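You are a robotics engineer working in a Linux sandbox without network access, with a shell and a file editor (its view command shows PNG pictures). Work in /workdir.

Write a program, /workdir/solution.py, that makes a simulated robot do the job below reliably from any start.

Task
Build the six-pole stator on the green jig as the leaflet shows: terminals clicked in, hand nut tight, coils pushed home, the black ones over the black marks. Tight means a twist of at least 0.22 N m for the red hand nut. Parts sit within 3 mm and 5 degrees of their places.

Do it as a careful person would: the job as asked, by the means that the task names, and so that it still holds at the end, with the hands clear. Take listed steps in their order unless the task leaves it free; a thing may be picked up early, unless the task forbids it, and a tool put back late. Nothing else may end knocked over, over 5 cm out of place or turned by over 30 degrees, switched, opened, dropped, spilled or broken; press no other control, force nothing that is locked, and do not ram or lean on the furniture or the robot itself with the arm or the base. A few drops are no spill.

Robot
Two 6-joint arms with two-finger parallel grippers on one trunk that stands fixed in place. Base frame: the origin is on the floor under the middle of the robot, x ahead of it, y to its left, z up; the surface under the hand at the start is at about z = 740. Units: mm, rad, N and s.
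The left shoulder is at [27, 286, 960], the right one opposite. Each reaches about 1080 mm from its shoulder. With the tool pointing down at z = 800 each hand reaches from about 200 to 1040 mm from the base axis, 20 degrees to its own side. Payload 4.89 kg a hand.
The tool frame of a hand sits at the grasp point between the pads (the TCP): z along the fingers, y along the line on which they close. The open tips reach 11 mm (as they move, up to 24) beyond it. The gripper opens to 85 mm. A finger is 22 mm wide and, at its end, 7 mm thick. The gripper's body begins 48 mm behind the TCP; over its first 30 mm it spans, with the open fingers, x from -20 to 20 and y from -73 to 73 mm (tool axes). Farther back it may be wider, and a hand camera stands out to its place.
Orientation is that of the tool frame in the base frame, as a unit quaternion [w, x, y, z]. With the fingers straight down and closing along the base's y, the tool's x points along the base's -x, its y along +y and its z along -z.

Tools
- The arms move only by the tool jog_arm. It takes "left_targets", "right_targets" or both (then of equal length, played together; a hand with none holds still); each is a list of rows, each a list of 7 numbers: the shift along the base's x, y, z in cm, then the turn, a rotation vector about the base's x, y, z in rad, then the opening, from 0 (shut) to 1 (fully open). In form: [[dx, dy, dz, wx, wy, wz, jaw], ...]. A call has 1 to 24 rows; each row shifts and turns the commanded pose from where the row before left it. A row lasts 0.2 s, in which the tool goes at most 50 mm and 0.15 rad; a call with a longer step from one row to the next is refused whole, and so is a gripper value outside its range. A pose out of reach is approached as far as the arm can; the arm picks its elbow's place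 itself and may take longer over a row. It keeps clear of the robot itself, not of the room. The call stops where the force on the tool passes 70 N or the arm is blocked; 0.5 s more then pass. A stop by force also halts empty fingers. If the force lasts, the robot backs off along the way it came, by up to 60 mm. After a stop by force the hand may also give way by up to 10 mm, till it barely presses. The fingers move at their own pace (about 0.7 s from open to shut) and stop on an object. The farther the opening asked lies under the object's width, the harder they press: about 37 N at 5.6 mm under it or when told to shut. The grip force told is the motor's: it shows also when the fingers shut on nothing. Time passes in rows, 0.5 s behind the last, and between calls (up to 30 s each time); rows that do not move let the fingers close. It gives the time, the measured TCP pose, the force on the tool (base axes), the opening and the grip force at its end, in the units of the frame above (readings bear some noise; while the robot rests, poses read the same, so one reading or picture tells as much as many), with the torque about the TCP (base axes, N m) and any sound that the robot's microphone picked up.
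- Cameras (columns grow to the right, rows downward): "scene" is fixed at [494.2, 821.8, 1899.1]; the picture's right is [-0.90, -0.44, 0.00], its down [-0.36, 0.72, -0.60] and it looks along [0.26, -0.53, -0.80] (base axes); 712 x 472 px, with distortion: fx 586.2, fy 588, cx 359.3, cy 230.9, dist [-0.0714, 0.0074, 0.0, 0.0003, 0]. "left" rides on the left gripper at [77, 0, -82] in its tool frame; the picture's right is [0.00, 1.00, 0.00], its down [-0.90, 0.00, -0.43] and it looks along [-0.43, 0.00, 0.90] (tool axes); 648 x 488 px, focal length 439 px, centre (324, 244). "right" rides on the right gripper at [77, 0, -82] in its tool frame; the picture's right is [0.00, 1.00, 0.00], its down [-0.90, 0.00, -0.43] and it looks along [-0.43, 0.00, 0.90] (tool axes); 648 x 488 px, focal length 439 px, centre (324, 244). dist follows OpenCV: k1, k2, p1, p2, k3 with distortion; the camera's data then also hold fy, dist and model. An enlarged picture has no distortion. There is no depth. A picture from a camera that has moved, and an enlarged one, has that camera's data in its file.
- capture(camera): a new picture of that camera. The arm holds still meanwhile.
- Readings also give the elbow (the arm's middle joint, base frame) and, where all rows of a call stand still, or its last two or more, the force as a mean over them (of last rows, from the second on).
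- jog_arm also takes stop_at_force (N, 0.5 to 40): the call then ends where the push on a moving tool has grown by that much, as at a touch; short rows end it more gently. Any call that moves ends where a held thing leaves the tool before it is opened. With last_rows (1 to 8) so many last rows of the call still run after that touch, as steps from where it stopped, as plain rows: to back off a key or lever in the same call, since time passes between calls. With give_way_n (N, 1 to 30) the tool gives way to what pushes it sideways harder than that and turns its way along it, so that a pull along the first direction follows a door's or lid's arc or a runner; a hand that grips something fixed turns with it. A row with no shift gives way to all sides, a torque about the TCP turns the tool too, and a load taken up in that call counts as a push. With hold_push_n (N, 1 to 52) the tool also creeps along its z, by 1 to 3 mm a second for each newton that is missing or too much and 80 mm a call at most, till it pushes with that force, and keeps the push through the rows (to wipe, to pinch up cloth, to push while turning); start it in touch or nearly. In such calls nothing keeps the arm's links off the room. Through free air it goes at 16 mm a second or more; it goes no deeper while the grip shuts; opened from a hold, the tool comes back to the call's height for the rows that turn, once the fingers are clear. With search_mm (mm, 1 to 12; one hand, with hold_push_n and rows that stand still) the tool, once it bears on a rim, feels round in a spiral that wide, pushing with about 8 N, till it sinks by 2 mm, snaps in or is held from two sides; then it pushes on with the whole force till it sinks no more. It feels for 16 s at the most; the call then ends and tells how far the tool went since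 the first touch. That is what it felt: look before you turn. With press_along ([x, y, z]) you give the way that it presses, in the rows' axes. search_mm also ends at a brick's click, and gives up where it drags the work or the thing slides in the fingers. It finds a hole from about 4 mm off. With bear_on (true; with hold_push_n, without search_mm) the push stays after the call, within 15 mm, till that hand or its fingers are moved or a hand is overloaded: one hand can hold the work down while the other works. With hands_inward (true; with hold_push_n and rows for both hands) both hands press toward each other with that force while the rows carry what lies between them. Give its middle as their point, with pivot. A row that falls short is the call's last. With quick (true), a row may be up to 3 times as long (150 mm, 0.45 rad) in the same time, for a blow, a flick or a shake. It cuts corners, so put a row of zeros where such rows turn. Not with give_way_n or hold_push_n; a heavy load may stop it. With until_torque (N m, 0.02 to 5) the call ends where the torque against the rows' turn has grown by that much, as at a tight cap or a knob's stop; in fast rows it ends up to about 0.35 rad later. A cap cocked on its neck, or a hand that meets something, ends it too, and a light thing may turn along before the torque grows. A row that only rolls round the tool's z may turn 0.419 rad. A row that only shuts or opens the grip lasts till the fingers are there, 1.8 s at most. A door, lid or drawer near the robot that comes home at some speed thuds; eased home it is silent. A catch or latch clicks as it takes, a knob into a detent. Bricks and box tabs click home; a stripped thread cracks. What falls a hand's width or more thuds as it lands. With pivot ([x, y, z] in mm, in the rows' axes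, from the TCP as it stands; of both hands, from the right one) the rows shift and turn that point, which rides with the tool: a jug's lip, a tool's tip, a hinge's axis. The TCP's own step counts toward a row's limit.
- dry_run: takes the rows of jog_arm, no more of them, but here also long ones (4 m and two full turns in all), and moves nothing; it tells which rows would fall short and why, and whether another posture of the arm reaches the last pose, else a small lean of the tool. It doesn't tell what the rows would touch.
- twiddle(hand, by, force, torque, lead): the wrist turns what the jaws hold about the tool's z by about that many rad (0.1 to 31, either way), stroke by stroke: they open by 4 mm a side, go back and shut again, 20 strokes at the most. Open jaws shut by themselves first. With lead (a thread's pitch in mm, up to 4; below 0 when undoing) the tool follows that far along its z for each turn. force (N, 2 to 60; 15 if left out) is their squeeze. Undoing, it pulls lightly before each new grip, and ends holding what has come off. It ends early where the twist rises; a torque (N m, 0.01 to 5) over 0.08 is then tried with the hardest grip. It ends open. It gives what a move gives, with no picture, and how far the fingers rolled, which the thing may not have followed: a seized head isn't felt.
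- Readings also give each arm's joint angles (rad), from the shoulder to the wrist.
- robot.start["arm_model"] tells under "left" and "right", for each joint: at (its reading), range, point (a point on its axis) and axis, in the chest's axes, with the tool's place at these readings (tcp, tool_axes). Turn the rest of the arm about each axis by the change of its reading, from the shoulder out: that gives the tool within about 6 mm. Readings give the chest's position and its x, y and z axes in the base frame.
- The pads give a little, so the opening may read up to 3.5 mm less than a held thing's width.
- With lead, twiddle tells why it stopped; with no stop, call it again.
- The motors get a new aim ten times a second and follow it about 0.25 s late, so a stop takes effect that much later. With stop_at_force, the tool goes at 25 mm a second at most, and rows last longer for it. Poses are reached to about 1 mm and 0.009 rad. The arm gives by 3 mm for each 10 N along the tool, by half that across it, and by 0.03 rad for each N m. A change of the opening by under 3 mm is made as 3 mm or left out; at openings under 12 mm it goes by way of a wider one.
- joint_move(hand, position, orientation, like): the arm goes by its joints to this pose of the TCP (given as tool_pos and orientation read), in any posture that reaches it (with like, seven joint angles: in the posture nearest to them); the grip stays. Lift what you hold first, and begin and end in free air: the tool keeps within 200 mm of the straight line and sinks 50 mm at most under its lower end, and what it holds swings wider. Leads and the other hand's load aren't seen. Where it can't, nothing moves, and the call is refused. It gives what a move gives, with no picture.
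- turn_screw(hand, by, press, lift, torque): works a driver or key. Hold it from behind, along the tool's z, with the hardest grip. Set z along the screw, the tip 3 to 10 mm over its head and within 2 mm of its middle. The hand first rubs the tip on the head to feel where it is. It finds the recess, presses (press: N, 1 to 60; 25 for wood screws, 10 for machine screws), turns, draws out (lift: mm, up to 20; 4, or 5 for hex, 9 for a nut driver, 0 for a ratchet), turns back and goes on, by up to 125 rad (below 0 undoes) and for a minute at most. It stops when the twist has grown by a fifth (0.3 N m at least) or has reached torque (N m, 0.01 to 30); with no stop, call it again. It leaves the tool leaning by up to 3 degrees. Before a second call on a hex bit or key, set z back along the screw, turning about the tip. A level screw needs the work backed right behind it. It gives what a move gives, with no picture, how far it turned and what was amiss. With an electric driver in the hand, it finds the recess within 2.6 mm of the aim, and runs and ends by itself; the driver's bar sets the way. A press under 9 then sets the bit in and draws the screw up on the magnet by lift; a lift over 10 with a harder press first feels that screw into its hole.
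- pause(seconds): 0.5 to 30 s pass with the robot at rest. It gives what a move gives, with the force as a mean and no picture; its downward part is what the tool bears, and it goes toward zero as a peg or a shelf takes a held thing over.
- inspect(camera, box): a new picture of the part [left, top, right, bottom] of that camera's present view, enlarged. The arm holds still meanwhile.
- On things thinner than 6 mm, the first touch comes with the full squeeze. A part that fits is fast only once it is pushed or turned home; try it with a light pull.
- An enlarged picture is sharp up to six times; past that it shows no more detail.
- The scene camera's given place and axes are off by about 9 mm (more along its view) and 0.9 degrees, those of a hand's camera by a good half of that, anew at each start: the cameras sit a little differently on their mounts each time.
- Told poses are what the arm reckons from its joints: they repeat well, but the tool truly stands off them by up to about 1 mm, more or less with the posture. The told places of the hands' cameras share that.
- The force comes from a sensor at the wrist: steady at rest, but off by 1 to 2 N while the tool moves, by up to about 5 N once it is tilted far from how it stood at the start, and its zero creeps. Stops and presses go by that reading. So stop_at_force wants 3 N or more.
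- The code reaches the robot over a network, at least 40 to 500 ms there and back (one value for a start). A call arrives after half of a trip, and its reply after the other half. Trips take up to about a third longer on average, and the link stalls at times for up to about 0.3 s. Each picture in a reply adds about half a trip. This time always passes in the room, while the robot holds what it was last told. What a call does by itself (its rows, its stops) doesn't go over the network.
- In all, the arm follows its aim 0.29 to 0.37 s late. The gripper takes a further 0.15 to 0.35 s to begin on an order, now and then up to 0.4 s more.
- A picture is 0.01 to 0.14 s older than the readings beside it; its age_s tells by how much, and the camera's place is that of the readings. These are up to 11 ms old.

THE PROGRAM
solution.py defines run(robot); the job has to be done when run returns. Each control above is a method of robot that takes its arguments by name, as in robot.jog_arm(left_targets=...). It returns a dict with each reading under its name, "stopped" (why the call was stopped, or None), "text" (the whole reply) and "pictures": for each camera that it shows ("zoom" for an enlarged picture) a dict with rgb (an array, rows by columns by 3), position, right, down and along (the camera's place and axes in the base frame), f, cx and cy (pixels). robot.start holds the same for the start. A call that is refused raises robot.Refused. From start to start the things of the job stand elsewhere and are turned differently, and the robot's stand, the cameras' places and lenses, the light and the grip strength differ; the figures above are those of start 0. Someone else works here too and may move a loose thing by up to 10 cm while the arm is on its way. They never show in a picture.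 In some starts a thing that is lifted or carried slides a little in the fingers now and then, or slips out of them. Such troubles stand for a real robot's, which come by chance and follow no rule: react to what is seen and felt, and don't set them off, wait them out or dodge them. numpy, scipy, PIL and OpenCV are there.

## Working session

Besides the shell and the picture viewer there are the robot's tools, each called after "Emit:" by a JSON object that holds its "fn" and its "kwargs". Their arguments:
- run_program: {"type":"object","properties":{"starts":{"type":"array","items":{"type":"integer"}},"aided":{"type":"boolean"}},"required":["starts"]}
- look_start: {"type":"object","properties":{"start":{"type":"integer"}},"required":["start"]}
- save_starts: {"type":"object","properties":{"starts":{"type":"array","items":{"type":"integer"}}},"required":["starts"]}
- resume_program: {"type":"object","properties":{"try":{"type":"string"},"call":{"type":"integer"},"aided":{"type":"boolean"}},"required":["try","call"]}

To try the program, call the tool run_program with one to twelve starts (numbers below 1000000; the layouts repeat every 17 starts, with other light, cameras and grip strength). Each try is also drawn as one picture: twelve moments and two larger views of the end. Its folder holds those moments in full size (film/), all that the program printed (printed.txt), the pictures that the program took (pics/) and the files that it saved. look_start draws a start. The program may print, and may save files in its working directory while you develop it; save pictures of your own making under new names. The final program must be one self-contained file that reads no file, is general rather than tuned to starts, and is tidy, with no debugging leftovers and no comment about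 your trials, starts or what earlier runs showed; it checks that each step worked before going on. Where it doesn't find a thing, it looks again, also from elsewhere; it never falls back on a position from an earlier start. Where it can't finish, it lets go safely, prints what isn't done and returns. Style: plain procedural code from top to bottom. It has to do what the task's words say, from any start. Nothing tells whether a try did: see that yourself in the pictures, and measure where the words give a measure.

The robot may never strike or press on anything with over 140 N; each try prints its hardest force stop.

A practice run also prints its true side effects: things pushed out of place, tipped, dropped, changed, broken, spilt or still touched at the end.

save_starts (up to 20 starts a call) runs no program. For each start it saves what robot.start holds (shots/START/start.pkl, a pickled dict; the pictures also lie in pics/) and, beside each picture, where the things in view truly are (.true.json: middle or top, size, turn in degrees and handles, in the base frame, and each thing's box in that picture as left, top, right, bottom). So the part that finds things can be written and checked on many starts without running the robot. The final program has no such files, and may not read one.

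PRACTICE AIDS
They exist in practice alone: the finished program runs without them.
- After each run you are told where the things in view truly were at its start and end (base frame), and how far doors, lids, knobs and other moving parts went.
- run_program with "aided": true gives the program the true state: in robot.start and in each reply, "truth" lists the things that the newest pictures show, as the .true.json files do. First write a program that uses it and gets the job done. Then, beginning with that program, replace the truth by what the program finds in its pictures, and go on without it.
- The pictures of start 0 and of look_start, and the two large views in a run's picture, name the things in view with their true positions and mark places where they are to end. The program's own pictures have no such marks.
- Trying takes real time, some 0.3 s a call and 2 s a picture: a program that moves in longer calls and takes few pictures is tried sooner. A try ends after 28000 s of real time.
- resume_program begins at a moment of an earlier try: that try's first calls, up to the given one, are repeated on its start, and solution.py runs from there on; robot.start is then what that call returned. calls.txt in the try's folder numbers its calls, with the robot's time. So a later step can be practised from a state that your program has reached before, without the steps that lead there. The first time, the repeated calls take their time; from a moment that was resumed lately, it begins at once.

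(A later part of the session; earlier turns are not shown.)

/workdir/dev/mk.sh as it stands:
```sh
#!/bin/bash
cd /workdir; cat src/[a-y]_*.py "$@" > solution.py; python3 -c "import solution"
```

```bash
cd /workdir && cat src/i_build.py
```

```text
# ----------------------------------------------------------------------------
# Building. A step gives a part's seat in the jig's frame, the way in the seat's
# frame from which it comes, and at what distances it is let go and first meets
# the work.
# ----------------------------------------------------------------------------

NUT_TORQUE, NUT_LEAD = 0.3, 1.25

# The spots about the aim at which a terminal's pin feels for its hole.
DABS = [radius * way for radius, step in ((0, 180), (1.3, 60), (0, 360), (2.5, 30)) for way in headings(0, step)]

# For pressing a part down on its seat: the fingers' opening and the force.
PRESSES = {"pack": (62.0, 10.0), "rivet": (0.0, 12.0), "plate": (38.0, 10.0), "terminal": (0.0, 30.0),
           "collar": (14.0, 10.0)}


def steps():
    def step(kind, seat, release, entry, way=Z):
        return dict(kind=kind, seat=seat, release=release, entry=entry, way=way)

    def coil(kind, angle):
        return step(kind, spin(angle * DEG) @ pose((38, 0, STACK_TOP / 2)), 7.0, 25.0, X)

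    return ([step("pack", pose(k * PACK_HEIGHT * Z), 2.0, MANDREL_TOP - k * PACK_HEIGHT) for k in range(3)]
            + [step("rivet", pose(hole + (STACK_TOP - 20) * Z), 9.0, 20.0) for hole in RIVET_HOLES]
            + [step("plate", pose(STACK_TOP * Z), 0.0, MANDREL_TOP - STACK_TOP)]
            + [step("terminal", pose(hole + (PLATE_TOP - 5) * Z), 0.0, 5.0) for hole in TERMINAL_HOLES]
            + [step("collar", pose(PLATE_TOP * Z), 6.0, STUD_TOP - PLATE_TOP),
               step("nut", pose(COLLAR_TOP * Z), STUD_TOP - COLLAR_TOP - 2, STUD_TOP - COLLAR_TOP)]
            + [coil("black coil", angle) for angle in (0, 180)]
            + [coil("copper coil", angle) for angle in (60, 120, 240, 300)])


def seat_in(view, step, cover):
    """The step's seat as this view shows the work that is to take the part."""
    taker = {"rivet": "pack", "terminal": "plate", "black coil": "pack", "copper coil": "pack"}.get(step["kind"])
    base = [part for part in cell["built"] if part["kind"] == taker][-1:]
    shape, T = (SHAPES[taker], base[0]["T"]) if base else (JIG, cell["jig"])
    cover = cover + slabs_of([part for part in cell["built"] if not base or part is not base[0]])
    cover += jig_slabs() if base else []
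    spread = (1.0, 1.0, 0.5, 0.002, 0.002, 0.02 if base else 0.005)
    found, share = fit([view], shape, T, spread, (1.6, 1.0, 0.6, 0.4, 0.3), cover)
    return (found @ inverse(T) if share > 0.4 else np.eye(4)) @ cell["jig"] @ step["seat"]


def line_up(step, hold):
    """Brings the part just before its seat, by looking at both. Returns the tool's pose for the seated part."""
    hand, kind = hold["hand"], step["kind"]
    variant = pose(-step["way"] * step["release"]) @ inverse(cell["jig"] @ step["seat"]) @ hold["T"]
    before = pose(step["way"] * (step["entry"] + 4.0))
    seat, G = cell["jig"] @ step["seat"], hold["grip"]["G"]
    arrived = travel(hand, within_reach(hand, lifted(seat @ before @ variant @ G)))
    G = true_grip(hold) if arrived and holding(hold) else None
    if G is None:
        return None
    sync(hand)
    for attempt in range(4):
        target = seat @ before @ variant @ G
        if not reachable(hand, target, 0.995):
            return None
        rise = max(0.0, arms[hand]["aim"][2, 3] - target[2, 3]) if attempt == 0 else 0.0
        if feel_to(hand, [shifted(target, rise * Z), target], 6.0, 5.0) > 3.0 or not holding(hold):
            return None
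        view = look(hand, place(seat, MIDDLES[kind] + step["way"] * step["entry"] * 0.7), max(SIZES[kind] + 12, 34))
        T, share = held_pose(view, kind, G)
        if share < 0.45:
            return None
        T = keyed([view], kind, T)
        G = inverse(T) @ view["tool"]
        seat = seat_in(view, step, slabs_of([dict(kind=kind, T=T)]))
        sync(hand)
        miss = inverse(seat @ before @ variant) @ T
        aside = np.linalg.norm(np.cross(miss[:3, 3], variant[:3, :3].T @ step["way"]))
        if aside < 1.2 and gap(miss, np.eye(4))[1] < 2.5 * DEG:
            break
    return seat @ variant @ G


def way_of(step):
    return (cell["jig"] @ step["seat"])[:3, :3] @ step["way"]


def click_in(hold, seated):
    """Dabs a terminal's pin about the aim until it sinks into its hole, then pushes hard. Returns whether it is in."""
    hand, touches = hold["hand"], []
    for spot in DABS:
        T = seated @ pose(spot)
        touches.append(feel_to(hand, [shifted(T, 7 * Z), T], 3.0, 0.6))
        if not holding(hold):
            break
        if touches[-1] < max(2.0, np.median(touches) - 2.5):
            return feel_to(hand, [shifted(T, -9 * Z)], 26.0, 1.2) > 1.5
        move_by(hand, 3.5 * Z)
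    return False


def push_on(step, hold, seated):
    """Moves the held part on to where it can be let go; a tight coil firmly. Returns whether it got there."""
    hand, kind, way = hold["hand"], step["kind"], way_of(step)
    beyond, force = {"plate": (2.0, 6.0), "nut": (4.0, 4.0)}.get(kind, (0.0, 8.0))
    goal = shifted(seated, way * (step["release"] - beyond))
    short = feel_to(hand, [shifted(seated, way * (step["entry"] + 1.0)), goal], force, 1.2) - beyond
    if "coil" in kind and 1.5 <= short < 15.0 and holding(hold):
        short = feel_to(hand, [shifted(goal, -2 * way)], 34.0, 1.2) - 8.0
    return short < (2.5 if kind == "nut" else 1.5)


def slide_in(step, hold):
    """Lines the held part up and slides it on, anew if it catches. Returns whether it got there, still held."""
    for _ in range(3):
        seated = line_up(step, hold)
        if seated is None:
            return False
        there = click_in(hold, seated) if step["kind"] == "terminal" else push_on(step, hold, seated)
        if there or not holding(hold):
            return holding(hold)
        jog(hold["hand"], [shifted(seated, way_of(step) * (step["entry"] + 4.0))], step=4.0)
    return False


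def seated_gap(hand, step):
    """How far the part is short of its seat and how askew, as the hand's camera sees it; None if it doesn't show."""
    kind, nominal = step["kind"], cell["jig"] @ step["seat"]
    view = look(hand, place(nominal, MIDDLES[kind]), max(SIZES[kind] + 12, 34))
    seat = seat_in(view, step, slabs_of([dict(kind=kind, T=nominal)]))
    cover = slabs_of([part for part in cell["built"] if not np.allclose(part["T"], nominal)]) + jig_slabs()
    turns = spins(360) if kind != "nut" else [spin(a * DEG) for a in range(0, 60, 4)]
    guesses = [seat @ pose(step["way"] * d) @ S for d in np.arange(0, step["entry"], 1.5) for S in turns]
    spread = (*(0.3 + 1.2 * step["way"]), 0.02, 0.02, 0.03)
    results = seek(view, SHAPES[kind], guesses, 0.3, 0.4, cover)[:3]
    T, share = best_of(fit([view], SHAPES[kind], T, spread, (1.0, 0.6, 0.4, 0.3), cover, seat[:3, :3])
                       for T in guesses[:1] + [T for _, T in results])
    short = (T - seat)[:3, 3] @ way_of(step)
    askew = math.acos(min(1.0, (T[:3, :3] @ step["way"]) @ (seat[:3, :3] @ step["way"])))
    return (short, askew) if share > 0.66 and short > -2.0 else None


def look_at_seat(hand, step):
    """Like seated_gap, from where this hand is, if one is given, and then from other sides until the part shows."""
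    part = dict(kind=step["kind"], T=cell["jig"] @ step["seat"])
    seen = hand and seated_gap(hand, step)
    for hand, lean, swing in (("left", 0.1, 0.0), ("right", 0.1, 0.0), ("left", 0.4, 1.5), ("left", 0.4, -1.5)):
        T = None if seen else viewing_pose(hand, middle_of(part), 210, 0.0, lean, swing)
        if T is not None and travel(hand, T, FULL_OPENING):
            seen = seated_gap(hand, step)
    return seen


def twist(hand, sense):
    """Turns the nut on (1) or off (-1) until the turning ends by itself. Returns why it did, or ""."""
    arms[hand]["hold"] = None
    torque = NUT_TORQUE if sense > 0 else 1.0
    for _ in range(5):
        take_in(cell["robot"].twiddle(hand=hand, by=31 * sense, lead=NUT_LEAD * sense, torque=torque))
        sync(hand)
        arms[hand]["opening"] = opening_of(hand)
        if cell["reply"]["stopped"]:
            break
    return cell["reply"]["stopped"] or ""


def screw_on(step, hold):
    """Runs the nut down the stud and makes it tight. If it doesn't end up so, takes it off again and returns False."""
    tight = "torque asked" in twist(hold["hand"], 1)
    seen = tight and seated_gap(hold["hand"], step)
    if tight and (not seen or seen[0] < 2.0):
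        return True
    twist(hold["hand"], -1)
    if lift(hold):
        cell["lead"] = None
    return False


def take_stance(stances, opening, back):
    """Takes a hand to this far back from the roomiest of these poses at the work. Returns both, or None twice."""
    def worth(option):
        room = clearance(surroundings()[0], place(option[1], gripper_points(opening)), 3.0)
        return room - 0.3 * abs(posture(*option)[1]) + (option[0] == "left")

    options = [(hand, T) for hand in HANDS for T in stances if reachable(hand, T) and reachable(hand, shifted(T, back))]
    hand, T = max(options, key=worth, default=(None, None))
    return (hand, T) if hand and travel(hand, shifted(T, back), opening) else (None, None)


def square_stack():
    """Pinches a pole of the loose stack, so that the packs lie flush when the nut clamps them."""
    stances = [cell["jig"] @ S @ pose((42, 0, tip_reach(11) - 2), DOWN) @ R for S in spins(60) for R in spins(180)]
    hand, T = take_stance(stances, 23.0, HOVER * Z)
    if hand:
        if feel_to(hand, [T], step=2.0) < 2.0:
            set_opening(hand, 4.0)
            set_opening(hand, 23.0)
        move_by(hand, HOVER * Z)
        sync(hand)


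def press_home(step, short, harder=0.0):
    """Pushes a coil along its pole, fingers astride the pole, or another part down. Returns the hand or None."""
    kind, seat, way = step["kind"], cell["jig"] @ step["seat"], way_of(step)
    if "coil" in kind:
        opening, force, stances = 16.0, 32.0, [pose((21, 0, tip_reach(16) - 4), DOWN) @ S for S in spins(180)]
    else:
        opening, force = PRESSES[kind]
        above = pose((0, 0, POINTS[kind][:, 2].max() + tip_reach(opening)), DOWN)
        stances = [spin(a * DEG) @ above for a in range(30, 390, 60 if kind == "pack" else 30)]
    hand, T = take_stance([seat @ G for G in stances], opening, way * (short + 6))
    if hand:
        feel_to(hand, [shifted(T, -way * (force + harder) * 0.5)], force + harder, 1.2)
        jog(hand, [shifted(T, way * 4)], step=1.5)
        move_by(hand, (HOVER + 10) * Z)
        sync(hand)
    return hand


def finish(step, hand, home=True):
    """Looks whether the part sits, and presses it if it doesn't, or isn't known to be home. Returns whether it sits."""
    kind = step["kind"]
    for pressed in range(3):
        seen = look_at_seat(hand, step)
        if not seen:
            return False
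        short, askew = seen
        home = cell["snapped"] or pressed == 2 if kind == "terminal" else home or pressed
        lenient = pressed == 2 or kind in ("rivet", "nut")
        if home and short < (2.3 if lenient else 1.2) and askew < (4.5 if lenient else 2.5) * DEG:
            return True
        hand = pressed < 2 and kind != "nut" and press_home(step, max(short, 1.0 if home else 3.0), 8.0 * pressed)
        if not hand:
            return False


def seat_part(step, hold):
    """Brings the held part into its seat and makes it fast. Returns whether it sits."""
    hand, kind = hold["hand"], step["kind"]
    if not slide_in(step, hold):
        if arms[hand]["hold"]:
            cell["failed"].append(hold["T"] @ hold["grip"]["G"])
            return False
        fell_in = kind != "nut" and math.dist(cell["lead"][:2], (cell["jig"] @ step["seat"])[:2, 3]) < 35
        return fell_in and finish(step, None, "coil" not in kind)
    cell["lead"] = cell["jig"][:3, 3]
    if kind == "nut" and not screw_on(step, hold):
        return False
    let_go(hold)
    if "coil" in kind:
        hand = press_home(step, step["release"] + 6) or hand
    return finish(step, hand)


def try_step(step):
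    """Finds a part for the step and builds it in, or moves it to where that can be done.

    Returns whether it sits, or None if there is no such part to be found.
    """
    part = find_part(step["kind"])
    if part is None:
        return None
    use, how = plan(part, step)
    if use is None:
        part["share"] = 0.6
    elif use == "nudge":
        nudge(part, how)
    elif pick_up(part, how[0]):
        if use == "build":
            return (len(how) == 2 or hand_over(*how)) and seat_part(step, how[-1])
        set_down(how[1])
    return False


def do_step(step):
    """Tries the step anew after any mishap, as long as a part is to be found. Returns whether the part sits."""
    cell.update(record=views_of_work(), failed=[], snapped=False)
    for _ in range(14):
        try:
            done = try_step(step)
        except cell["robot"].Refused:
            done = False
        free_hands()
        if done:
            T = cell["jig"] @ step["seat"]
            cell["built"].append(dict(kind=step["kind"], T=T, step=step, snapped=cell["snapped"]))
            cell["lead"] = None
        if done or done is None:
            return bool(done)
    return False


def undo_step(sides):
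    """Takes the last part off the work and sets it down with one of these sides up. Returns whether it is off."""
    part = dict(cell["built"].pop(), rise=0.0)
    cell["failed"] = []
    for _ in range(3):
        holds = best_shift(part, surroundings(), sides)
        if holds and pick_up(part, holds[0]):
            set_down(holds[1])
            free_hands()
            return True
        if not look_at_seat(None, part["step"]):
            return True
    cell["built"].append(part)
    return False


def build():
    """Does the steps in their order, as far as it gets, and then checks the coils, which sit loosely, once more.

    The plate looks the same from both sides. If the first terminal won't click, the plate is upside down: it is
    taken off again and stood on its edge, leaning so that it comes to lie on its other face.
    """
    to_do, turn_overs = steps(), 0
    while len(cell["built"]) < len(to_do):
        step = to_do[len(cell["built"])]
        if step["kind"] == "nut":
            square_stack()
        if not do_step(step):
            return
        upside_down = step["kind"] == "terminal" and not cell["snapped"] and cell["built"][-2]["kind"] == "plate"
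        if upside_down and turn_overs < 3 and undo_step(SET_DOWN["terminal"]):
            undo_step([unit([0, side, -0.45]) for side in (1, -1)])
            turn_overs += 1
    for coil in [part for part in cell["built"] if "coil" in part["kind"]]:
        if not finish(coil["step"], None):
            cell["built"] = [part for part in cell["built"] if part is not coil]
            do_step(coil["step"])


def left_over():
    """What isn't done, in words."""
    missing = collections.Counter(step["kind"] for step in steps())
    missing -= collections.Counter(part["kind"] for part in cell["built"])
    return ([f"{count} x {kind} not fitted" for kind, count in missing.items()]
            + ["a terminal not clicked in" for part in cell["built"]
               if part["kind"] == "terminal" and not part["snapped"]])


def run(robot):
    set_up(robot)
    try:
        if locate_jig():
            survey()
            build()
        else:
            print("The jig wasn't found.")
    except robot.Refused as refusal:
        print(f"A call was refused: {refusal}")
        free_hands()
    for hand in HANDS:
        park(hand)
    print("Not done: " + "; ".join(left_over()) if left_over() else "The stator is built.")
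```

```bash
cd /workdir && dev/mk.sh && wc solution.py && grep -n "open(\|imwrite\|pickle\|truth\|debug\|print(" solution.py; head -40 solution.py
```

```text
  2358  15220 114899 solution.py
2352:            print("The jig wasn't found.")
2354:        print(f"A call was refused: {refusal}")
2358:    print("Not done: " + "; ".join(left_over()) if left_over() else "The stator is built.")
"""Builds the six-pole stator on the green jig.

The hand cameras find the jig and the parts by matching the edges of their known shapes. The parts go on in the
leaflet's order: packs, rivets, plate, terminals, collar, nut, black coils, copper coils. Each is looked at in the
fingers, slid on by feel and looked at in its seat. A part that was moved or dropped is searched for and taken anew.
"""

import collections
import functools
import itertools
import math

import cv2
import numpy as np
from scipy.ndimage import gaussian_filter, maximum_filter1d
from scipy.optimize import least_squares
from scipy.spatial.transform import Rotation

# ----------------------------------------------------------------------------
# Poses are 4 x 4 matrices; lengths are in mm, angles in rad.
# ----------------------------------------------------------------------------

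X, Y, Z = np.eye(3)
DOWN = np.diag([-1.0, 1.0, -1.0])
DEG = math.pi / 180


def dot(a, b):
    return np.einsum("...i,...i->...", a, b)


def unit(v):
    v = np.asarray(v, float)
    return v / np.sqrt(dot(v, v) + 1e-24)[..., None]


def turn(vector):
    return cv2.Rodrigues(np.asarray(vector, float))[0]
```

Emit:
{"fn": "run_program", "kwargs": {"starts": [200,201,202,203,204,205,206,207,208,209]}}

```text
start 200: the program ran to its end; ended at 1721 s after 623 calls; force stops 0; side effects: none; picture: runs/049_start200/film.png
truly, at the start (base frame, mm): lamination pack middle [640.0, 235.0, 756.0], turned -78.0 degrees; lamination pack middle [670.0, 380.0, 756.0], turned -110.0 degrees; lamination pack middle [790.0, 295.0, 756.0], turned -82.0 degrees; copper rivet middle [914.0, 289.0, 752.0], turned -110.0 degrees; copper rivet middle [471.0, 13.0, 752.0], turned -85.0 degrees; copper rivet middle [615.0, -137.0, 752.0], turned 136.0 degrees; copper coil middle [764.0, 149.0, 754.0], turned 10.0 degrees; copper coil middle [555.0, 28.0, 754.0], turned 101.0 degrees; black coil middle [691.0, -102.0, 754.0], turned -133.0 degrees; copper coil middle [423.0, -217.0, 754.0], turned 151.0 degrees; copper coil middle [471.0, 120.0, 754.0], turned 157.0 degrees; black coil middle [823.0, -224.0, 754.0], turned -137.0 degrees; terminal plate middle [705.0, -310.0, 757.0], turned -75.0 degrees; clamp collar middle [792.0, 57.0, 750.0], turned 36.0 degrees; brass terminal middle [527.0, 68.0, 744.0], turned -172.0 degrees; brass terminal middle [835.0, -319.0, 744.0], turned 178.0 degrees
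truly, at the end (base frame, mm): lamination pack middle [670.0, 50.0, 787.0], turned -90.0 degrees; lamination pack middle [670.0, 50.0, 782.0], turned -90.0 degrees; lamination pack middle [670.0, 50.0, 791.0], turned -90.0 degrees; copper rivet middle [660.0, 32.0, 786.0], turned -23.0 degrees; copper rivet middle [660.0, 68.0, 786.0], turned -69.0 degrees; copper rivet middle [691.0, 50.0, 786.0], turned 133.0 degrees; copper coil middle [637.0, 31.0, 786.0], turned 30.0 degrees; copper coil middle [637.0, 69.0, 786.0], turned 150.0 degrees; black coil middle [670.0, 88.0, 786.0], turned 90.0 degrees; copper coil middle [704.0, 69.0, 786.0], turned -150.0 degrees; copper coil middle [703.0, 31.0, 786.0], turned 150.0 degrees; black coil middle [670.0, 12.0, 786.0], turned -90.0 degrees; terminal plate middle [670.0, 50.0, 797.0], turned -91.0 degrees; clamp collar middle [670.0, 50.0, 810.0], turned 43.0 degrees; brass terminal middle [648.0, 50.0, 804.0], turned 176.0 degrees; brass terminal middle [681.0, 68.0, 804.0], turned 104.0 degrees
The stator is built.

start 201: the program ran to its end; ended at 1636 s after 616 calls; force stops 0; side effects: none; picture: runs/049_start201/film.png
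truly, at the start (base frame, mm): lamination pack middle [640.0, 235.0, 756.0], turned -78.0 degrees; lamination pack middle [670.0, 380.0, 756.0], turned -110.0 degrees; lamination pack middle [790.0, 295.0, 756.0], turned -82.0 degrees; copper rivet middle [810.0, 121.0, 757.0], turned -46.0 degrees; copper rivet middle [757.0, 178.0, 752.0], turned -60.0 degrees; copper rivet middle [849.0, -127.0, 752.0], turned 131.0 degrees; copper coil middle [677.0, -227.0, 754.0], turned -140.0 degrees; copper coil middle [615.0, -86.0, 754.0], turned 108.0 degrees; black coil middle [685.0, -106.0, 754.0], turned -159.0 degrees; copper coil middle [545.0, 96.0, 754.0], turned 15.0 degrees; copper coil middle [626.0, -217.0, 754.0], turned 77.0 degrees; black coil middle [595.0, -291.0, 754.0], turned -16.0 degrees; terminal plate middle [705.0, -310.0, 757.0], turned -75.0 degrees; clamp collar middle [574.0, -348.0, 750.0], turned 163.0 degrees; brass terminal middle [604.0, -401.0, 744.0], turned -1.0 degrees; brass terminal middle [635.0, 133.0, 744.0], turned 175.0 degrees
truly, at the end (base frame, mm): lamination pack middle [670.0, 50.0, 787.0], turned -90.0 degrees; lamination pack middle [670.0, 50.0, 782.0], turned -90.0 degrees; lamination pack middle [670.0, 50.0, 791.0], turned -90.0 degrees; copper rivet middle [659.0, 31.0, 786.0], turned -7.0 degrees; copper rivet middle [660.0, 68.0, 786.0], turned 78.0 degrees; copper coil middle [637.0, 69.0, 786.0], turned 150.0 degrees; copper coil middle [703.0, 70.0, 786.0], turned -150.0 degrees; black coil middle [671.0, 12.0, 786.0], turned 90.0 degrees; copper coil middle [637.0, 31.0, 786.0], turned 30.0 degrees; copper coil middle [704.0, 31.0, 786.0], turned 150.0 degrees; black coil middle [670.0, 88.0, 786.0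], turned -90.0 degrees; terminal plate middle [670.0, 50.0, 797.0], turned -90.0 degrees; clamp collar middle [670.0, 50.0, 810.0], turned -160.0 degrees; brass terminal middle [680.0, 31.0, 804.0], turned 148.0 degrees; brass terminal middle [648.0, 50.0, 804.0], turned -123.0 degrees; brass terminal middle [680.0, 69.0, 804.0], turned -152.0 degrees
The stator is built.

start 202: the program ran to its end; ended at 1804 s after 675 calls; force stops 0; side effects: none; picture: runs/049_start202/film.png
truly, at the start (base frame, mm): lamination pack middle [740.0, 335.0, 756.0], turned -78.0 degrees; lamination pack middle [770.0, 480.0, 756.0], turned -110.0 degrees; lamination pack middle [890.0, 395.0, 756.0], turned -82.0 degrees; copper rivet middle [878.0, 182.0, 752.0], turned -126.0 degrees; copper rivet middle [670.0, 163.0, 752.0], turned 136.0 degrees; copper rivet middle [908.0, 141.0, 752.0], turned -95.0 degrees; copper coil middle [744.0, -59.0, 754.0], turned -78.0 degrees; copper coil middle [598.0, -5.0, 754.0], turned -87.0 degrees; black coil middle [687.0, -112.0, 754.0], turned 137.0 degrees; copper coil middle [653.0, 12.0, 754.0], turned 160.0 degrees; copper coil middle [825.0, -284.0, 754.0], turned 96.0 degrees; black coil middle [886.0, -177.0, 754.0], turned 169.0 degrees; terminal plate middle [805.0, -210.0, 757.0], turned -75.0 degrees; clamp collar middle [899.0, 98.0, 750.0], turned -137.0 degrees; brass terminal middle [646.0, 119.0, 744.0], turned -89.0 degrees; brass terminal middle [636.0, 195.0, 744.0], turned -89.0 degrees
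truly, at the end (base frame, mm): lamination pack middle [770.0, 150.0, 787.0], turned -90.0 degrees; lamination pack middle [770.0, 150.0, 782.0], turned -90.0 degrees; lamination pack middle [770.0, 150.0, 791.0], turned -90.0 degrees; copper rivet middle [759.0, 132.0, 786.0], turned -85.0 degrees; copper rivet middle [759.0, 168.0, 786.0], turned 109.0 degrees; copper rivet middle [791.0, 150.0, 786.0], turned -93.0 degrees; copper coil middle [803.0, 130.0, 786.0], turned -30.0 degrees; copper coil middle [804.0, 168.0, 786.0], turned 30.0 degrees; black coil middle [770.0, 111.0, 786.0], turned 90.0 degrees; copper coil middle [737.0, 169.0, 786.0], turned 150.0 degrees; copper coil middle [737.0, 131.0, 786.0], turned -150.0 degrees; black coil middle [770.0, 188.0, 786.0], turned 90.0 degrees; terminal plate middle [770.0, 150.0, 797.0], turned -90.0 degrees; clamp collar middle [770.0, 150.0, 810.0], turned -131.0 degrees; brass terminal middle [780.0, 169.0, 804.0], turned -123.0 degrees; brass terminal middle [781.0, 131.0, 804.0], turned 178.0 degrees
The stator is built.

start 203: the program ran to its end; ended at 1529 s after 592 calls; force stops 0; side effects: none; picture: runs/049_start203/film.png
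truly, at the start (base frame, mm): lamination pack middle [640.0, 235.0, 756.0], turned -78.0 degrees; lamination pack middle [670.0, 380.0, 756.0], turned -110.0 degrees; lamination pack middle [790.0, 295.0, 756.0], turned -82.0 degrees; copper rivet middle [895.0, 359.0, 752.0], turned -24.0 degrees; copper rivet middle [782.0, 449.0, 752.0], turned 179.0 degrees; copper rivet middle [535.0, -41.0, 752.0], turned -70.0 degrees; copper coil middle [550.0, -119.0, 754.0], turned 147.0 degrees; copper coil middle [614.0, -265.0, 754.0], turned -107.0 degrees; black coil middle [550.0, -1.0, 754.0], turned -112.0 degrees; copper coil middle [482.0, -258.0, 754.0], turned -73.0 degrees; copper coil middle [684.0, -158.0, 754.0], turned -177.0 degrees; black coil middle [673.0, -64.0, 754.0], turned 135.0 degrees; terminal plate middle [705.0, -310.0, 757.0], turned -75.0 degrees; clamp collar middle [635.0, -391.0, 750.0], turned 173.0 degrees; brass terminal middle [802.0, -6.0, 744.0], turned -167.0 degrees; brass terminal middle [804.0, 88.0, 749.0], turned -7.0 degrees
truly, at the end (base frame, mm): lamination pack middle [670.0, 50.0, 791.0], turned -90.0 degrees; lamination pack middle [670.0, 49.0, 782.0], turned -90.0 degrees; lamination pack middle [670.0, 50.0, 787.0], turned -90.0 degrees; copper rivet middle [659.0, 68.0, 786.0], turned 132.0 degrees; copper rivet middle [659.0, 31.0, 786.0], turned -18.0 degrees; copper coil middle [703.0, 31.0, 786.0], turned 150.0 degrees; copper coil middle [637.0, 30.0, 786.0], turned 30.0 degrees; black coil middle [670.0, 11.0, 786.0], turned -90.0 degrees; copper coil middle [703.0, 68.0, 786.0], turned 30.0 degrees; copper coil middle [637.0, 69.0, 786.0], turned 150.0 degrees; black coil middle [670.0, 88.0, 786.0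], turned 90.0 degrees; terminal plate middle [670.0, 50.0, 797.0], turned -90.0 degrees; clamp collar middle [671.0, 50.0, 810.0], turned -133.0 degrees; brass terminal middle [648.0, 50.0, 804.0], turned 166.0 degrees; brass terminal middle [680.0, 31.0, 804.0], turned 152.0 degrees; red hand nut middle [670.0, 50.0, 830.0], turned 94.0 degrees
The stator is built.

start 204: the program ran to its end; ended at 1812 s after 671 calls; force stops 0; side effects: none; picture: runs/049_start204/film.png
truly, at the start (base frame, mm): lamination pack middle [790.0, 285.0, 756.0], turned -78.0 degrees; lamination pack middle [820.0, 430.0, 756.0], turned -110.0 degrees; lamination pack middle [940.0, 345.0, 756.0], turned -82.0 degrees; copper rivet middle [923.0, 127.0, 752.0], turned 12.0 degrees; copper rivet middle [985.0, 36.0, 752.0], turned 134.0 degrees; copper rivet middle [732.0, 189.0, 752.0], turned 177.0 degrees; copper coil middle [795.0, -59.0, 754.0], turned -180.0 degrees; copper coil middle [715.0, 68.0, 754.0], turned 167.0 degrees; black coil middle [718.0, -260.0, 754.0], turned -88.0 degrees; copper coil middle [884.0, 235.0, 754.0], turned -149.0 degrees; copper coil middle [807.0, -168.0, 754.0], turned 84.0 degrees; black coil middle [1032.0, -149.0, 754.0], turned 109.0 degrees; terminal plate middle [855.0, -260.0, 757.0], turned -75.0 degrees; clamp collar middle [847.0, -7.0, 750.0], turned 55.0 degrees; brass terminal middle [705.0, -144.0, 744.0], turned -64.0 degrees; brass terminal middle [799.0, -121.0, 744.0], turned 44.0 degrees
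truly, at the end (base frame, mm): lamination pack middle [820.0, 100.0, 787.0], turned -90.0 degrees; lamination pack middle [820.0, 100.0, 782.0], turned -90.0 degrees; lamination pack middle [820.0, 100.0, 791.0], turned -90.0 degrees; copper rivet middle [809.0, 118.0, 786.0], turned 127.0 degrees; copper rivet middle [809.0, 82.0, 786.0], turned -132.0 degrees; copper coil middle [787.0, 81.0, 786.0], turned -150.0 degrees; copper coil middle [853.0, 81.0, 786.0], turned 150.0 degrees; copper coil middle [787.0, 119.0, 786.0], turned 150.0 degrees; black coil middle [820.0, 62.0, 786.0], turned 90.0 degrees; terminal plate middle [820.0, 100.0, 797.0], turned -90.0 degrees; clamp collar middle [819.0, 99.0, 810.0], turned 88.0 degrees; brass terminal middle [798.0, 100.0, 804.0], turned 168.0 degrees; red hand nut middle [820.0, 100.0, 830.0], turned 94.0 degrees
The stator is built.

start 205: the program ran to its end; ended at 1572 s after 629 calls; force stops 0; side effects: none; picture: runs/049_start205/film.png
truly, at the start (base frame, mm): lamination pack middle [640.0, 185.0, 756.0], turned -78.0 degrees; lamination pack middle [670.0, 330.0, 756.0], turned -110.0 degrees; lamination pack middle [790.0, 245.0, 756.0], turned -82.0 degrees; copper rivet middle [766.0, 147.0, 752.0], turned 19.0 degrees; copper rivet middle [714.0, -83.0, 752.0], turned 23.0 degrees; copper rivet middle [622.0, -83.0, 752.0], turned 18.0 degrees; copper coil middle [842.0, -338.0, 754.0], turned 136.0 degrees; copper coil middle [804.0, -62.0, 754.0], turned -41.0 degrees; black coil middle [515.0, -229.0, 754.0], turned 169.0 degrees; copper coil middle [561.0, -64.0, 754.0], turned 122.0 degrees; copper coil middle [705.0, -218.0, 754.0], turned 1.0 degrees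; black coil middle [844.0, -10.0, 754.0], turned 129.0 degrees; terminal plate middle [705.0, -360.0, 757.0], turned -75.0 degrees; clamp collar middle [458.0, -46.0, 750.0], turned -123.0 degrees; brass terminal middle [617.0, -232.0, 744.0], turned -27.0 degrees; brass terminal middle [543.0, 14.0, 744.0], turned 83.0 degrees
truly, at the end (base frame, mm): lamination pack middle [670.0, 0.0, 787.0], turned -90.0 degrees; lamination pack middle [670.0, 0.0, 782.0], turned -90.0 degrees; lamination pack middle [670.0, 0.0, 791.0], turned -90.0 degrees; copper rivet middle [659.0, -18.0, 786.0], turned 36.0 degrees; copper rivet middle [659.0, 18.0, 786.0], turned 12.0 degrees; copper coil middle [703.0, -19.0, 786.0], turned 150.0 degrees; copper coil middle [637.0, 19.0, 786.0], turned -30.0 degrees; black coil middle [670.0, -38.0, 786.0], turned 90.0 degrees; copper coil middle [637.0, -19.0, 786.0], turned -150.0 degrees; copper coil middle [703.0, 19.0, 786.0], turned 30.0 degrees; black coil middle [670.0, 38.0, 786.0], turned 90.0 degrees; terminal plate middle [670.0, 0.0, 797.0], turned -90.0 degrees; clamp collar middle [670.0, 0.0, 810.0], turned -110.0 degrees; brass terminal middle [680.0, 19.0, 804.0], turned -150.0 degrees; brass terminal middle [648.0, 0.0, 804.0], turned 148.0 degrees; brass terminal middle [681.0, -18.0, 804.0], turned 148.0 degrees
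The stator is built.

start 206: the program ran to its end; ended at 1658 s after 639 calls; force stops 0; side effects: none; picture: runs/049_start206/film.png
truly, at the start (base frame, mm): lamination pack middle [690.0, 235.0, 756.0], turned -78.0 degrees; lamination pack middle [720.0, 380.0, 756.0], turned -110.0 degrees; lamination pack middle [840.0, 295.0, 756.0], turned -82.0 degrees; copper rivet middle [839.0, -228.0, 752.0], turned -44.0 degrees; copper rivet middle [511.0, -6.0, 752.0], turned -69.0 degrees; copper rivet middle [827.0, 2.0, 752.0], turned 179.0 degrees; copper coil middle [750.0, -207.0, 754.0], turned 130.0 degrees; copper coil middle [602.0, 132.0, 754.0], turned -28.0 degrees; black coil middle [882.0, -229.0, 754.0], turned -33.0 degrees; copper coil middle [816.0, 203.0, 754.0], turned 114.0 degrees; copper coil middle [605.0, 29.0, 754.0], turned -94.0 degrees; black coil middle [674.0, -228.0, 754.0], turned -161.0 degrees; terminal plate middle [755.0, -310.0, 757.0], turned -75.0 degrees; clamp collar middle [692.0, -120.0, 750.0], turned -18.0 degrees; brass terminal middle [838.0, 38.0, 744.0], turned -17.0 degrees; brass terminal middle [741.0, 143.0, 744.0], turned -60.0 degrees
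truly, at the end (base frame, mm): lamination pack middle [720.0, 50.0, 791.0], turned -90.0 degrees; lamination pack middle [720.0, 50.0, 782.0], turned -90.0 degrees; lamination pack middle [720.0, 50.0, 787.0], turned -90.0 degrees; copper rivet middle [741.0, 50.0, 786.0], turned -17.0 degrees; copper rivet middle [709.0, 32.0, 786.0], turned -12.0 degrees; copper rivet middle [709.0, 68.0, 786.0], turned 160.0 degrees; copper coil middle [687.0, 31.0, 786.0], turned -150.0 degrees; copper coil middle [753.0, 31.0, 786.0], turned -30.0 degrees; black coil middle [720.0, 88.0, 786.0], turned 90.0 degrees; copper coil middle [753.0, 69.0, 786.0], turned -150.0 degrees; copper coil middle [687.0, 69.0, 786.0], turned -30.0 degrees; black coil middle [720.0, 12.0, 786.0], turned 90.0 degrees; terminal plate middle [720.0, 50.0, 797.0], turned -90.0 degrees; clamp collar middle [720.0, 50.0, 810.0], turned -4.0 degrees; brass terminal middle [730.0, 68.0, 804.0], turned -153.0 degrees; brass terminal middle [731.0, 31.0, 804.0], turned -139.0 degrees
The stator is built.

start 207: the program ran to its end; ended at 1946 s after 682 calls; force stops 0; side effects: none; picture: runs/049_start207/film.png
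truly, at the start (base frame, mm): lamination pack middle [640.0, 185.0, 756.0], turned -78.0 degrees; lamination pack middle [670.0, 330.0, 756.0], turned -110.0 degrees; lamination pack middle [790.0, 245.0, 756.0], turned -82.0 degrees; copper rivet middle [778.0, -20.0, 752.0], turned 142.0 degrees; copper rivet middle [858.0, 110.0, 757.0], turned -61.0 degrees; copper rivet middle [845.0, -7.0, 752.0], turned 42.0 degrees; copper coil middle [651.0, -273.0, 754.0], turned 6.0 degrees; copper coil middle [454.0, -238.0, 754.0], turned 157.0 degrees; black coil middle [593.0, -251.0, 754.0], turned 35.0 degrees; copper coil middle [741.0, -290.0, 754.0], turned -69.0 degrees; copper coil middle [843.0, -179.0, 754.0], turned -4.0 degrees; black coil middle [792.0, -430.0, 754.0], turned 64.0 degrees; terminal plate middle [705.0, -360.0, 757.0], turned -75.0 degrees; clamp collar middle [897.0, -319.0, 750.0], turned 134.0 degrees; brass terminal middle [470.0, -178.0, 744.0], turned 72.0 degrees; brass terminal middle [537.0, -322.0, 744.0], turned -59.0 degrees
truly, at the end (base frame, mm): lamination pack middle [670.0, 0.0, 791.0], turned -90.0 degrees; lamination pack middle [670.0, 0.0, 782.0], turned -90.0 degrees; lamination pack middle [670.0, 0.0, 787.0], turned -90.0 degrees; copper rivet middle [691.0, 0.0, 786.0], turned 132.0 degrees; copper rivet middle [659.0, 18.0, 786.0], turned -68.0 degrees; copper rivet middle [659.0, -18.0, 786.0], turned 103.0 degrees; copper coil middle [703.0, 19.0, 786.0], turned 30.0 degrees; copper coil middle [703.0, -19.0, 786.0], turned 150.0 degrees; black coil middle [670.0, -38.0, 786.0], turned -90.0 degrees; copper coil middle [637.0, -19.0, 786.0], turned 30.0 degrees; copper coil middle [636.0, 18.0, 786.0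], turned -30.0 degrees; black coil middle [670.0, 38.0, 786.0], turned 90.0 degrees; terminal plate middle [670.0, 0.0, 797.0], turned -91.0 degrees; clamp collar middle [670.0, -1.0, 810.0], turned 165.0 degrees; brass terminal middle [681.0, 18.0, 804.0], turned -148.0 degrees; brass terminal middle [680.0, -19.0, 804.0], turned 149.0 degrees
The stator is built.

start 208: the program ran to its end; ended at 1808 s after 672 calls; force stops 0; side effects: none; picture: runs/049_start208/film.png
truly, at the start (base frame, mm): lamination pack middle [690.0, 235.0, 756.0], turned -78.0 degrees; lamination pack middle [720.0, 380.0, 756.0], turned -110.0 degrees; lamination pack middle [840.0, 295.0, 756.0], turned -82.0 degrees; copper rivet middle [896.0, 101.0, 757.0], turned -117.0 degrees; copper rivet middle [635.0, 107.0, 752.0], turned -28.0 degrees; copper rivet middle [749.0, -143.0, 752.0], turned 78.0 degrees; copper coil middle [595.0, -31.0, 754.0], turned -125.0 degrees; copper coil middle [513.0, -116.0, 754.0], turned 58.0 degrees; black coil middle [915.0, -313.0, 754.0], turned 13.0 degrees; copper coil middle [567.0, 111.0, 754.0], turned 80.0 degrees; copper coil middle [874.0, -45.0, 754.0], turned -57.0 degrees; black coil middle [742.0, -233.0, 754.0], turned 49.0 degrees; terminal plate middle [755.0, -310.0, 757.0], turned -75.0 degrees; clamp collar middle [635.0, -125.0, 750.0], turned 127.0 degrees; brass terminal middle [935.0, -155.0, 744.0], turned 40.0 degrees; brass terminal middle [674.0, -72.0, 744.0], turned 160.0 degrees
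truly, at the end (base frame, mm): lamination pack middle [720.0, 50.0, 787.0], turned -90.0 degrees; lamination pack middle [720.0, 50.0, 782.0], turned -90.0 degrees; lamination pack middle [720.0, 50.0, 791.0], turned -90.0 degrees; copper rivet middle [709.0, 31.0, 786.0], turned -64.0 degrees; copper rivet middle [709.0, 68.0, 786.0], turned 85.0 degrees; copper coil middle [753.0, 69.0, 786.0], turned -150.0 degrees; black coil middle [720.0, 88.0, 786.0], turned 90.0 degrees; copper coil middle [687.0, 31.0, 786.0], turned -150.0 degrees; copper coil middle [687.0, 69.0, 786.0], turned -30.0 degrees; black coil middle [720.0, 11.0, 786.0], turned 90.0 degrees; terminal plate middle [720.0, 50.0, 797.0], turned -89.0 degrees; clamp collar middle [720.0, 50.0, 810.0], turned 152.0 degrees; brass terminal middle [730.0, 69.0, 804.0], turned -152.0 degrees; brass terminal middle [698.0, 50.0, 804.0], turned 175.0 degrees; red hand nut middle [720.0, 50.0, 830.0], turned 154.0 degrees; magnet cage middle [720.0, -700.0, 753.0], turned -90.0 degrees
The stator is built.

start 209: the program ran to its end; ended at 1823 s after 674 calls; force stops 0; side effects: none; picture: runs/049_start209/film.png
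truly, at the start (base frame, mm): lamination pack middle [690.0, 335.0, 756.0], turned -78.0 degrees; lamination pack middle [720.0, 480.0, 756.0], turned -110.0 degrees; lamination pack middle [840.0, 395.0, 756.0], turned -82.0 degrees; copper rivet middle [747.0, -5.0, 752.0], turned -129.0 degrees; copper rivet middle [612.0, 204.0, 752.0], turned 101.0 degrees; copper rivet middle [829.0, 126.0, 752.0], turned 1.0 degrees; copper coil middle [590.0, 39.0, 754.0], turned 23.0 degrees; copper coil middle [889.0, -151.0, 754.0], turned 53.0 degrees; black coil middle [665.0, -82.0, 754.0], turned -24.0 degrees; copper coil middle [856.0, -269.0, 754.0], turned -5.0 degrees; copper coil middle [599.0, 253.0, 754.0], turned -123.0 degrees; black coil middle [939.0, -148.0, 754.0], turned -59.0 degrees; terminal plate middle [753.0, -211.0, 757.0], turned -79.0 degrees; clamp collar middle [853.0, 67.0, 750.0], turned -12.0 degrees; brass terminal middle [705.0, -10.0, 744.0], turned 146.0 degrees; brass terminal middle [742.0, 43.0, 744.0], turned -124.0 degrees
truly, at the end (base frame, mm): lamination pack middle [720.0, 150.0, 787.0], turned -90.0 degrees; lamination pack middle [720.0, 150.0, 782.0], turned -90.0 degrees; lamination pack middle [720.0, 150.0, 791.0], turned -90.0 degrees; copper rivet middle [742.0, 150.0, 786.0], turned -120.0 degrees; copper rivet middle [710.0, 168.0, 786.0], turned 72.0 degrees; copper rivet middle [710.0, 131.0, 786.0], turned 47.0 degrees; copper coil middle [753.0, 131.0, 786.0], turned -30.0 degrees; copper coil middle [753.0, 169.0, 786.0], turned 30.0 degrees; black coil middle [720.0, 112.0, 786.0], turned -90.0 degrees; copper coil middle [687.0, 131.0, 786.0], turned 30.0 degrees; copper coil middle [687.0, 169.0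, 786.0], turned 150.0 degrees; black coil middle [720.0, 188.0, 786.0], turned -90.0 degrees; terminal plate middle [720.0, 150.0, 797.0], turned -90.0 degrees; clamp collar middle [720.0, 150.0, 810.0], turned -21.0 degrees; brass terminal middle [731.0, 168.0, 804.0], turned -151.0 degrees; brass terminal middle [698.0, 150.0, 804.0], turned 153.0 degrees
The stator is built.
```

```bash
cd /workdir && cp solution.py dev/old/final_v10.py && ls runs/049_start200 runs/049_start200/film && head -5 runs/049_start200/calls.txt | cut -c1-400 && grep -n "twiddle" runs/049_start200/calls.txt | cut -c1-600
```

```text
runs/049_start200:
calls.txt
film
film.png
pics
printed.txt
solution.py

runs/049_start200/film:
00_0s.png
01_51s.png
02_112s.png
03_198s.png
04_277s.png
05_385s.png
06_606s.png
07_842s.png
08_1041s.png
09_1250s.png
10_1539s.png
11_1721s.png
1 3.0 s jog_arm
2 5.2 s jog_arm
3 5.4 s capture
4 9.8 s jog_arm
5 14.3 s jog_arm
423:423 1117.9 s twiddle
424:424 1185.4 s twiddle
425:425 1224.0 s twiddle
```

View /workdir/runs/049_start204/film.png

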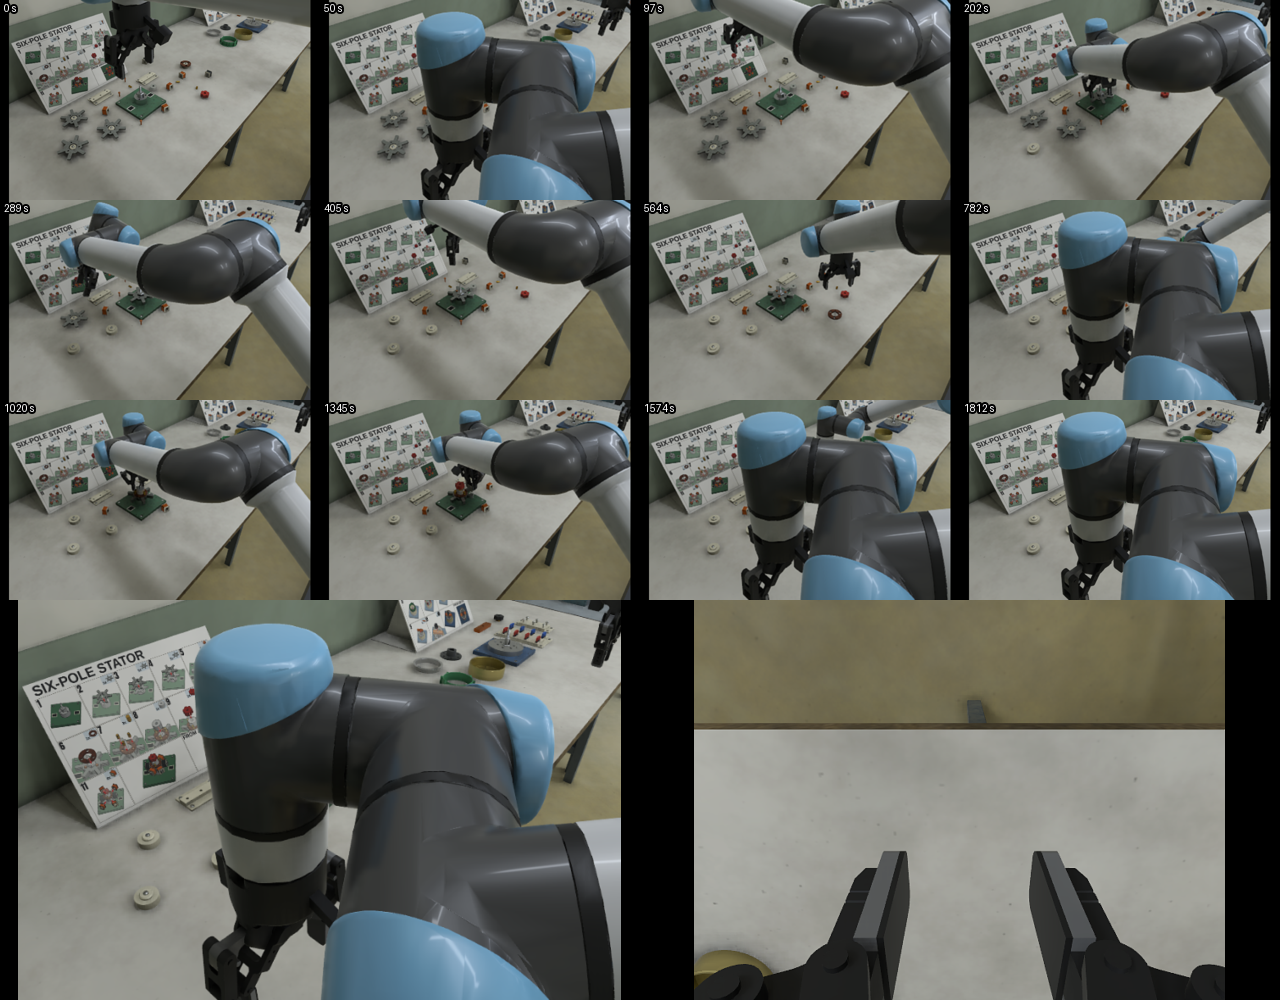

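```bash
cd /workdir && ls runs/049_start204/pics | tail -16; ls runs/049_start204/pics | wc -l; cat runs/049_start204/printed.txt; cat dev/mont.py; grep -h -v "jog_arm$\|capture$\|inspect$\|twiddle$" runs/049_start20*/calls.txt | head -30
```

```text
706_zoom.json
706_zoom.png
715_zoom.json
715_zoom.png
717_zoom.json
717_zoom.png
719_zoom.json
719_zoom.png
721_zoom.json
721_zoom.png
723_zoom.json
723_zoom.png
725_zoom.json
725_zoom.png
727_zoom.json
727_zoom.png
490
The stator is built.
import sys
from PIL import Image, ImageDraw
def mont(files,out='/tmp/a.png',cols=2,scale=1.0):
    ims=[Image.open(f).convert('RGB') for f in files]
    ims=[im.resize((int(im.width*scale),int(im.height*scale)),Image.LANCZOS) if scale!=1 else im for im in ims]
    w=max(i.width for i in ims);h=max(i.height for i in ims)
    W=Image.new('RGB',(w*cols,h*((len(ims)+cols-1)//cols)))
    for i,(im,f) in enumerate(zip(ims,files)):
        ImageDraw.Draw(im).text((3,3),'/'.join(f.split('/')[-2:]),fill=(255,0,255))
        W.paste(im,((i%cols)*w,(i//cols)*h))
    W.save(out)
if __name__=='__main__':
    mont(sys.argv[4:],sys.argv[1],int(sys.argv[2]),float(sys.argv[3]))
95 246.7 s pause
348 822.4 s pause
97 266.4 s pause
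468 1358.6 s pause
506 1372.8 s pause
```

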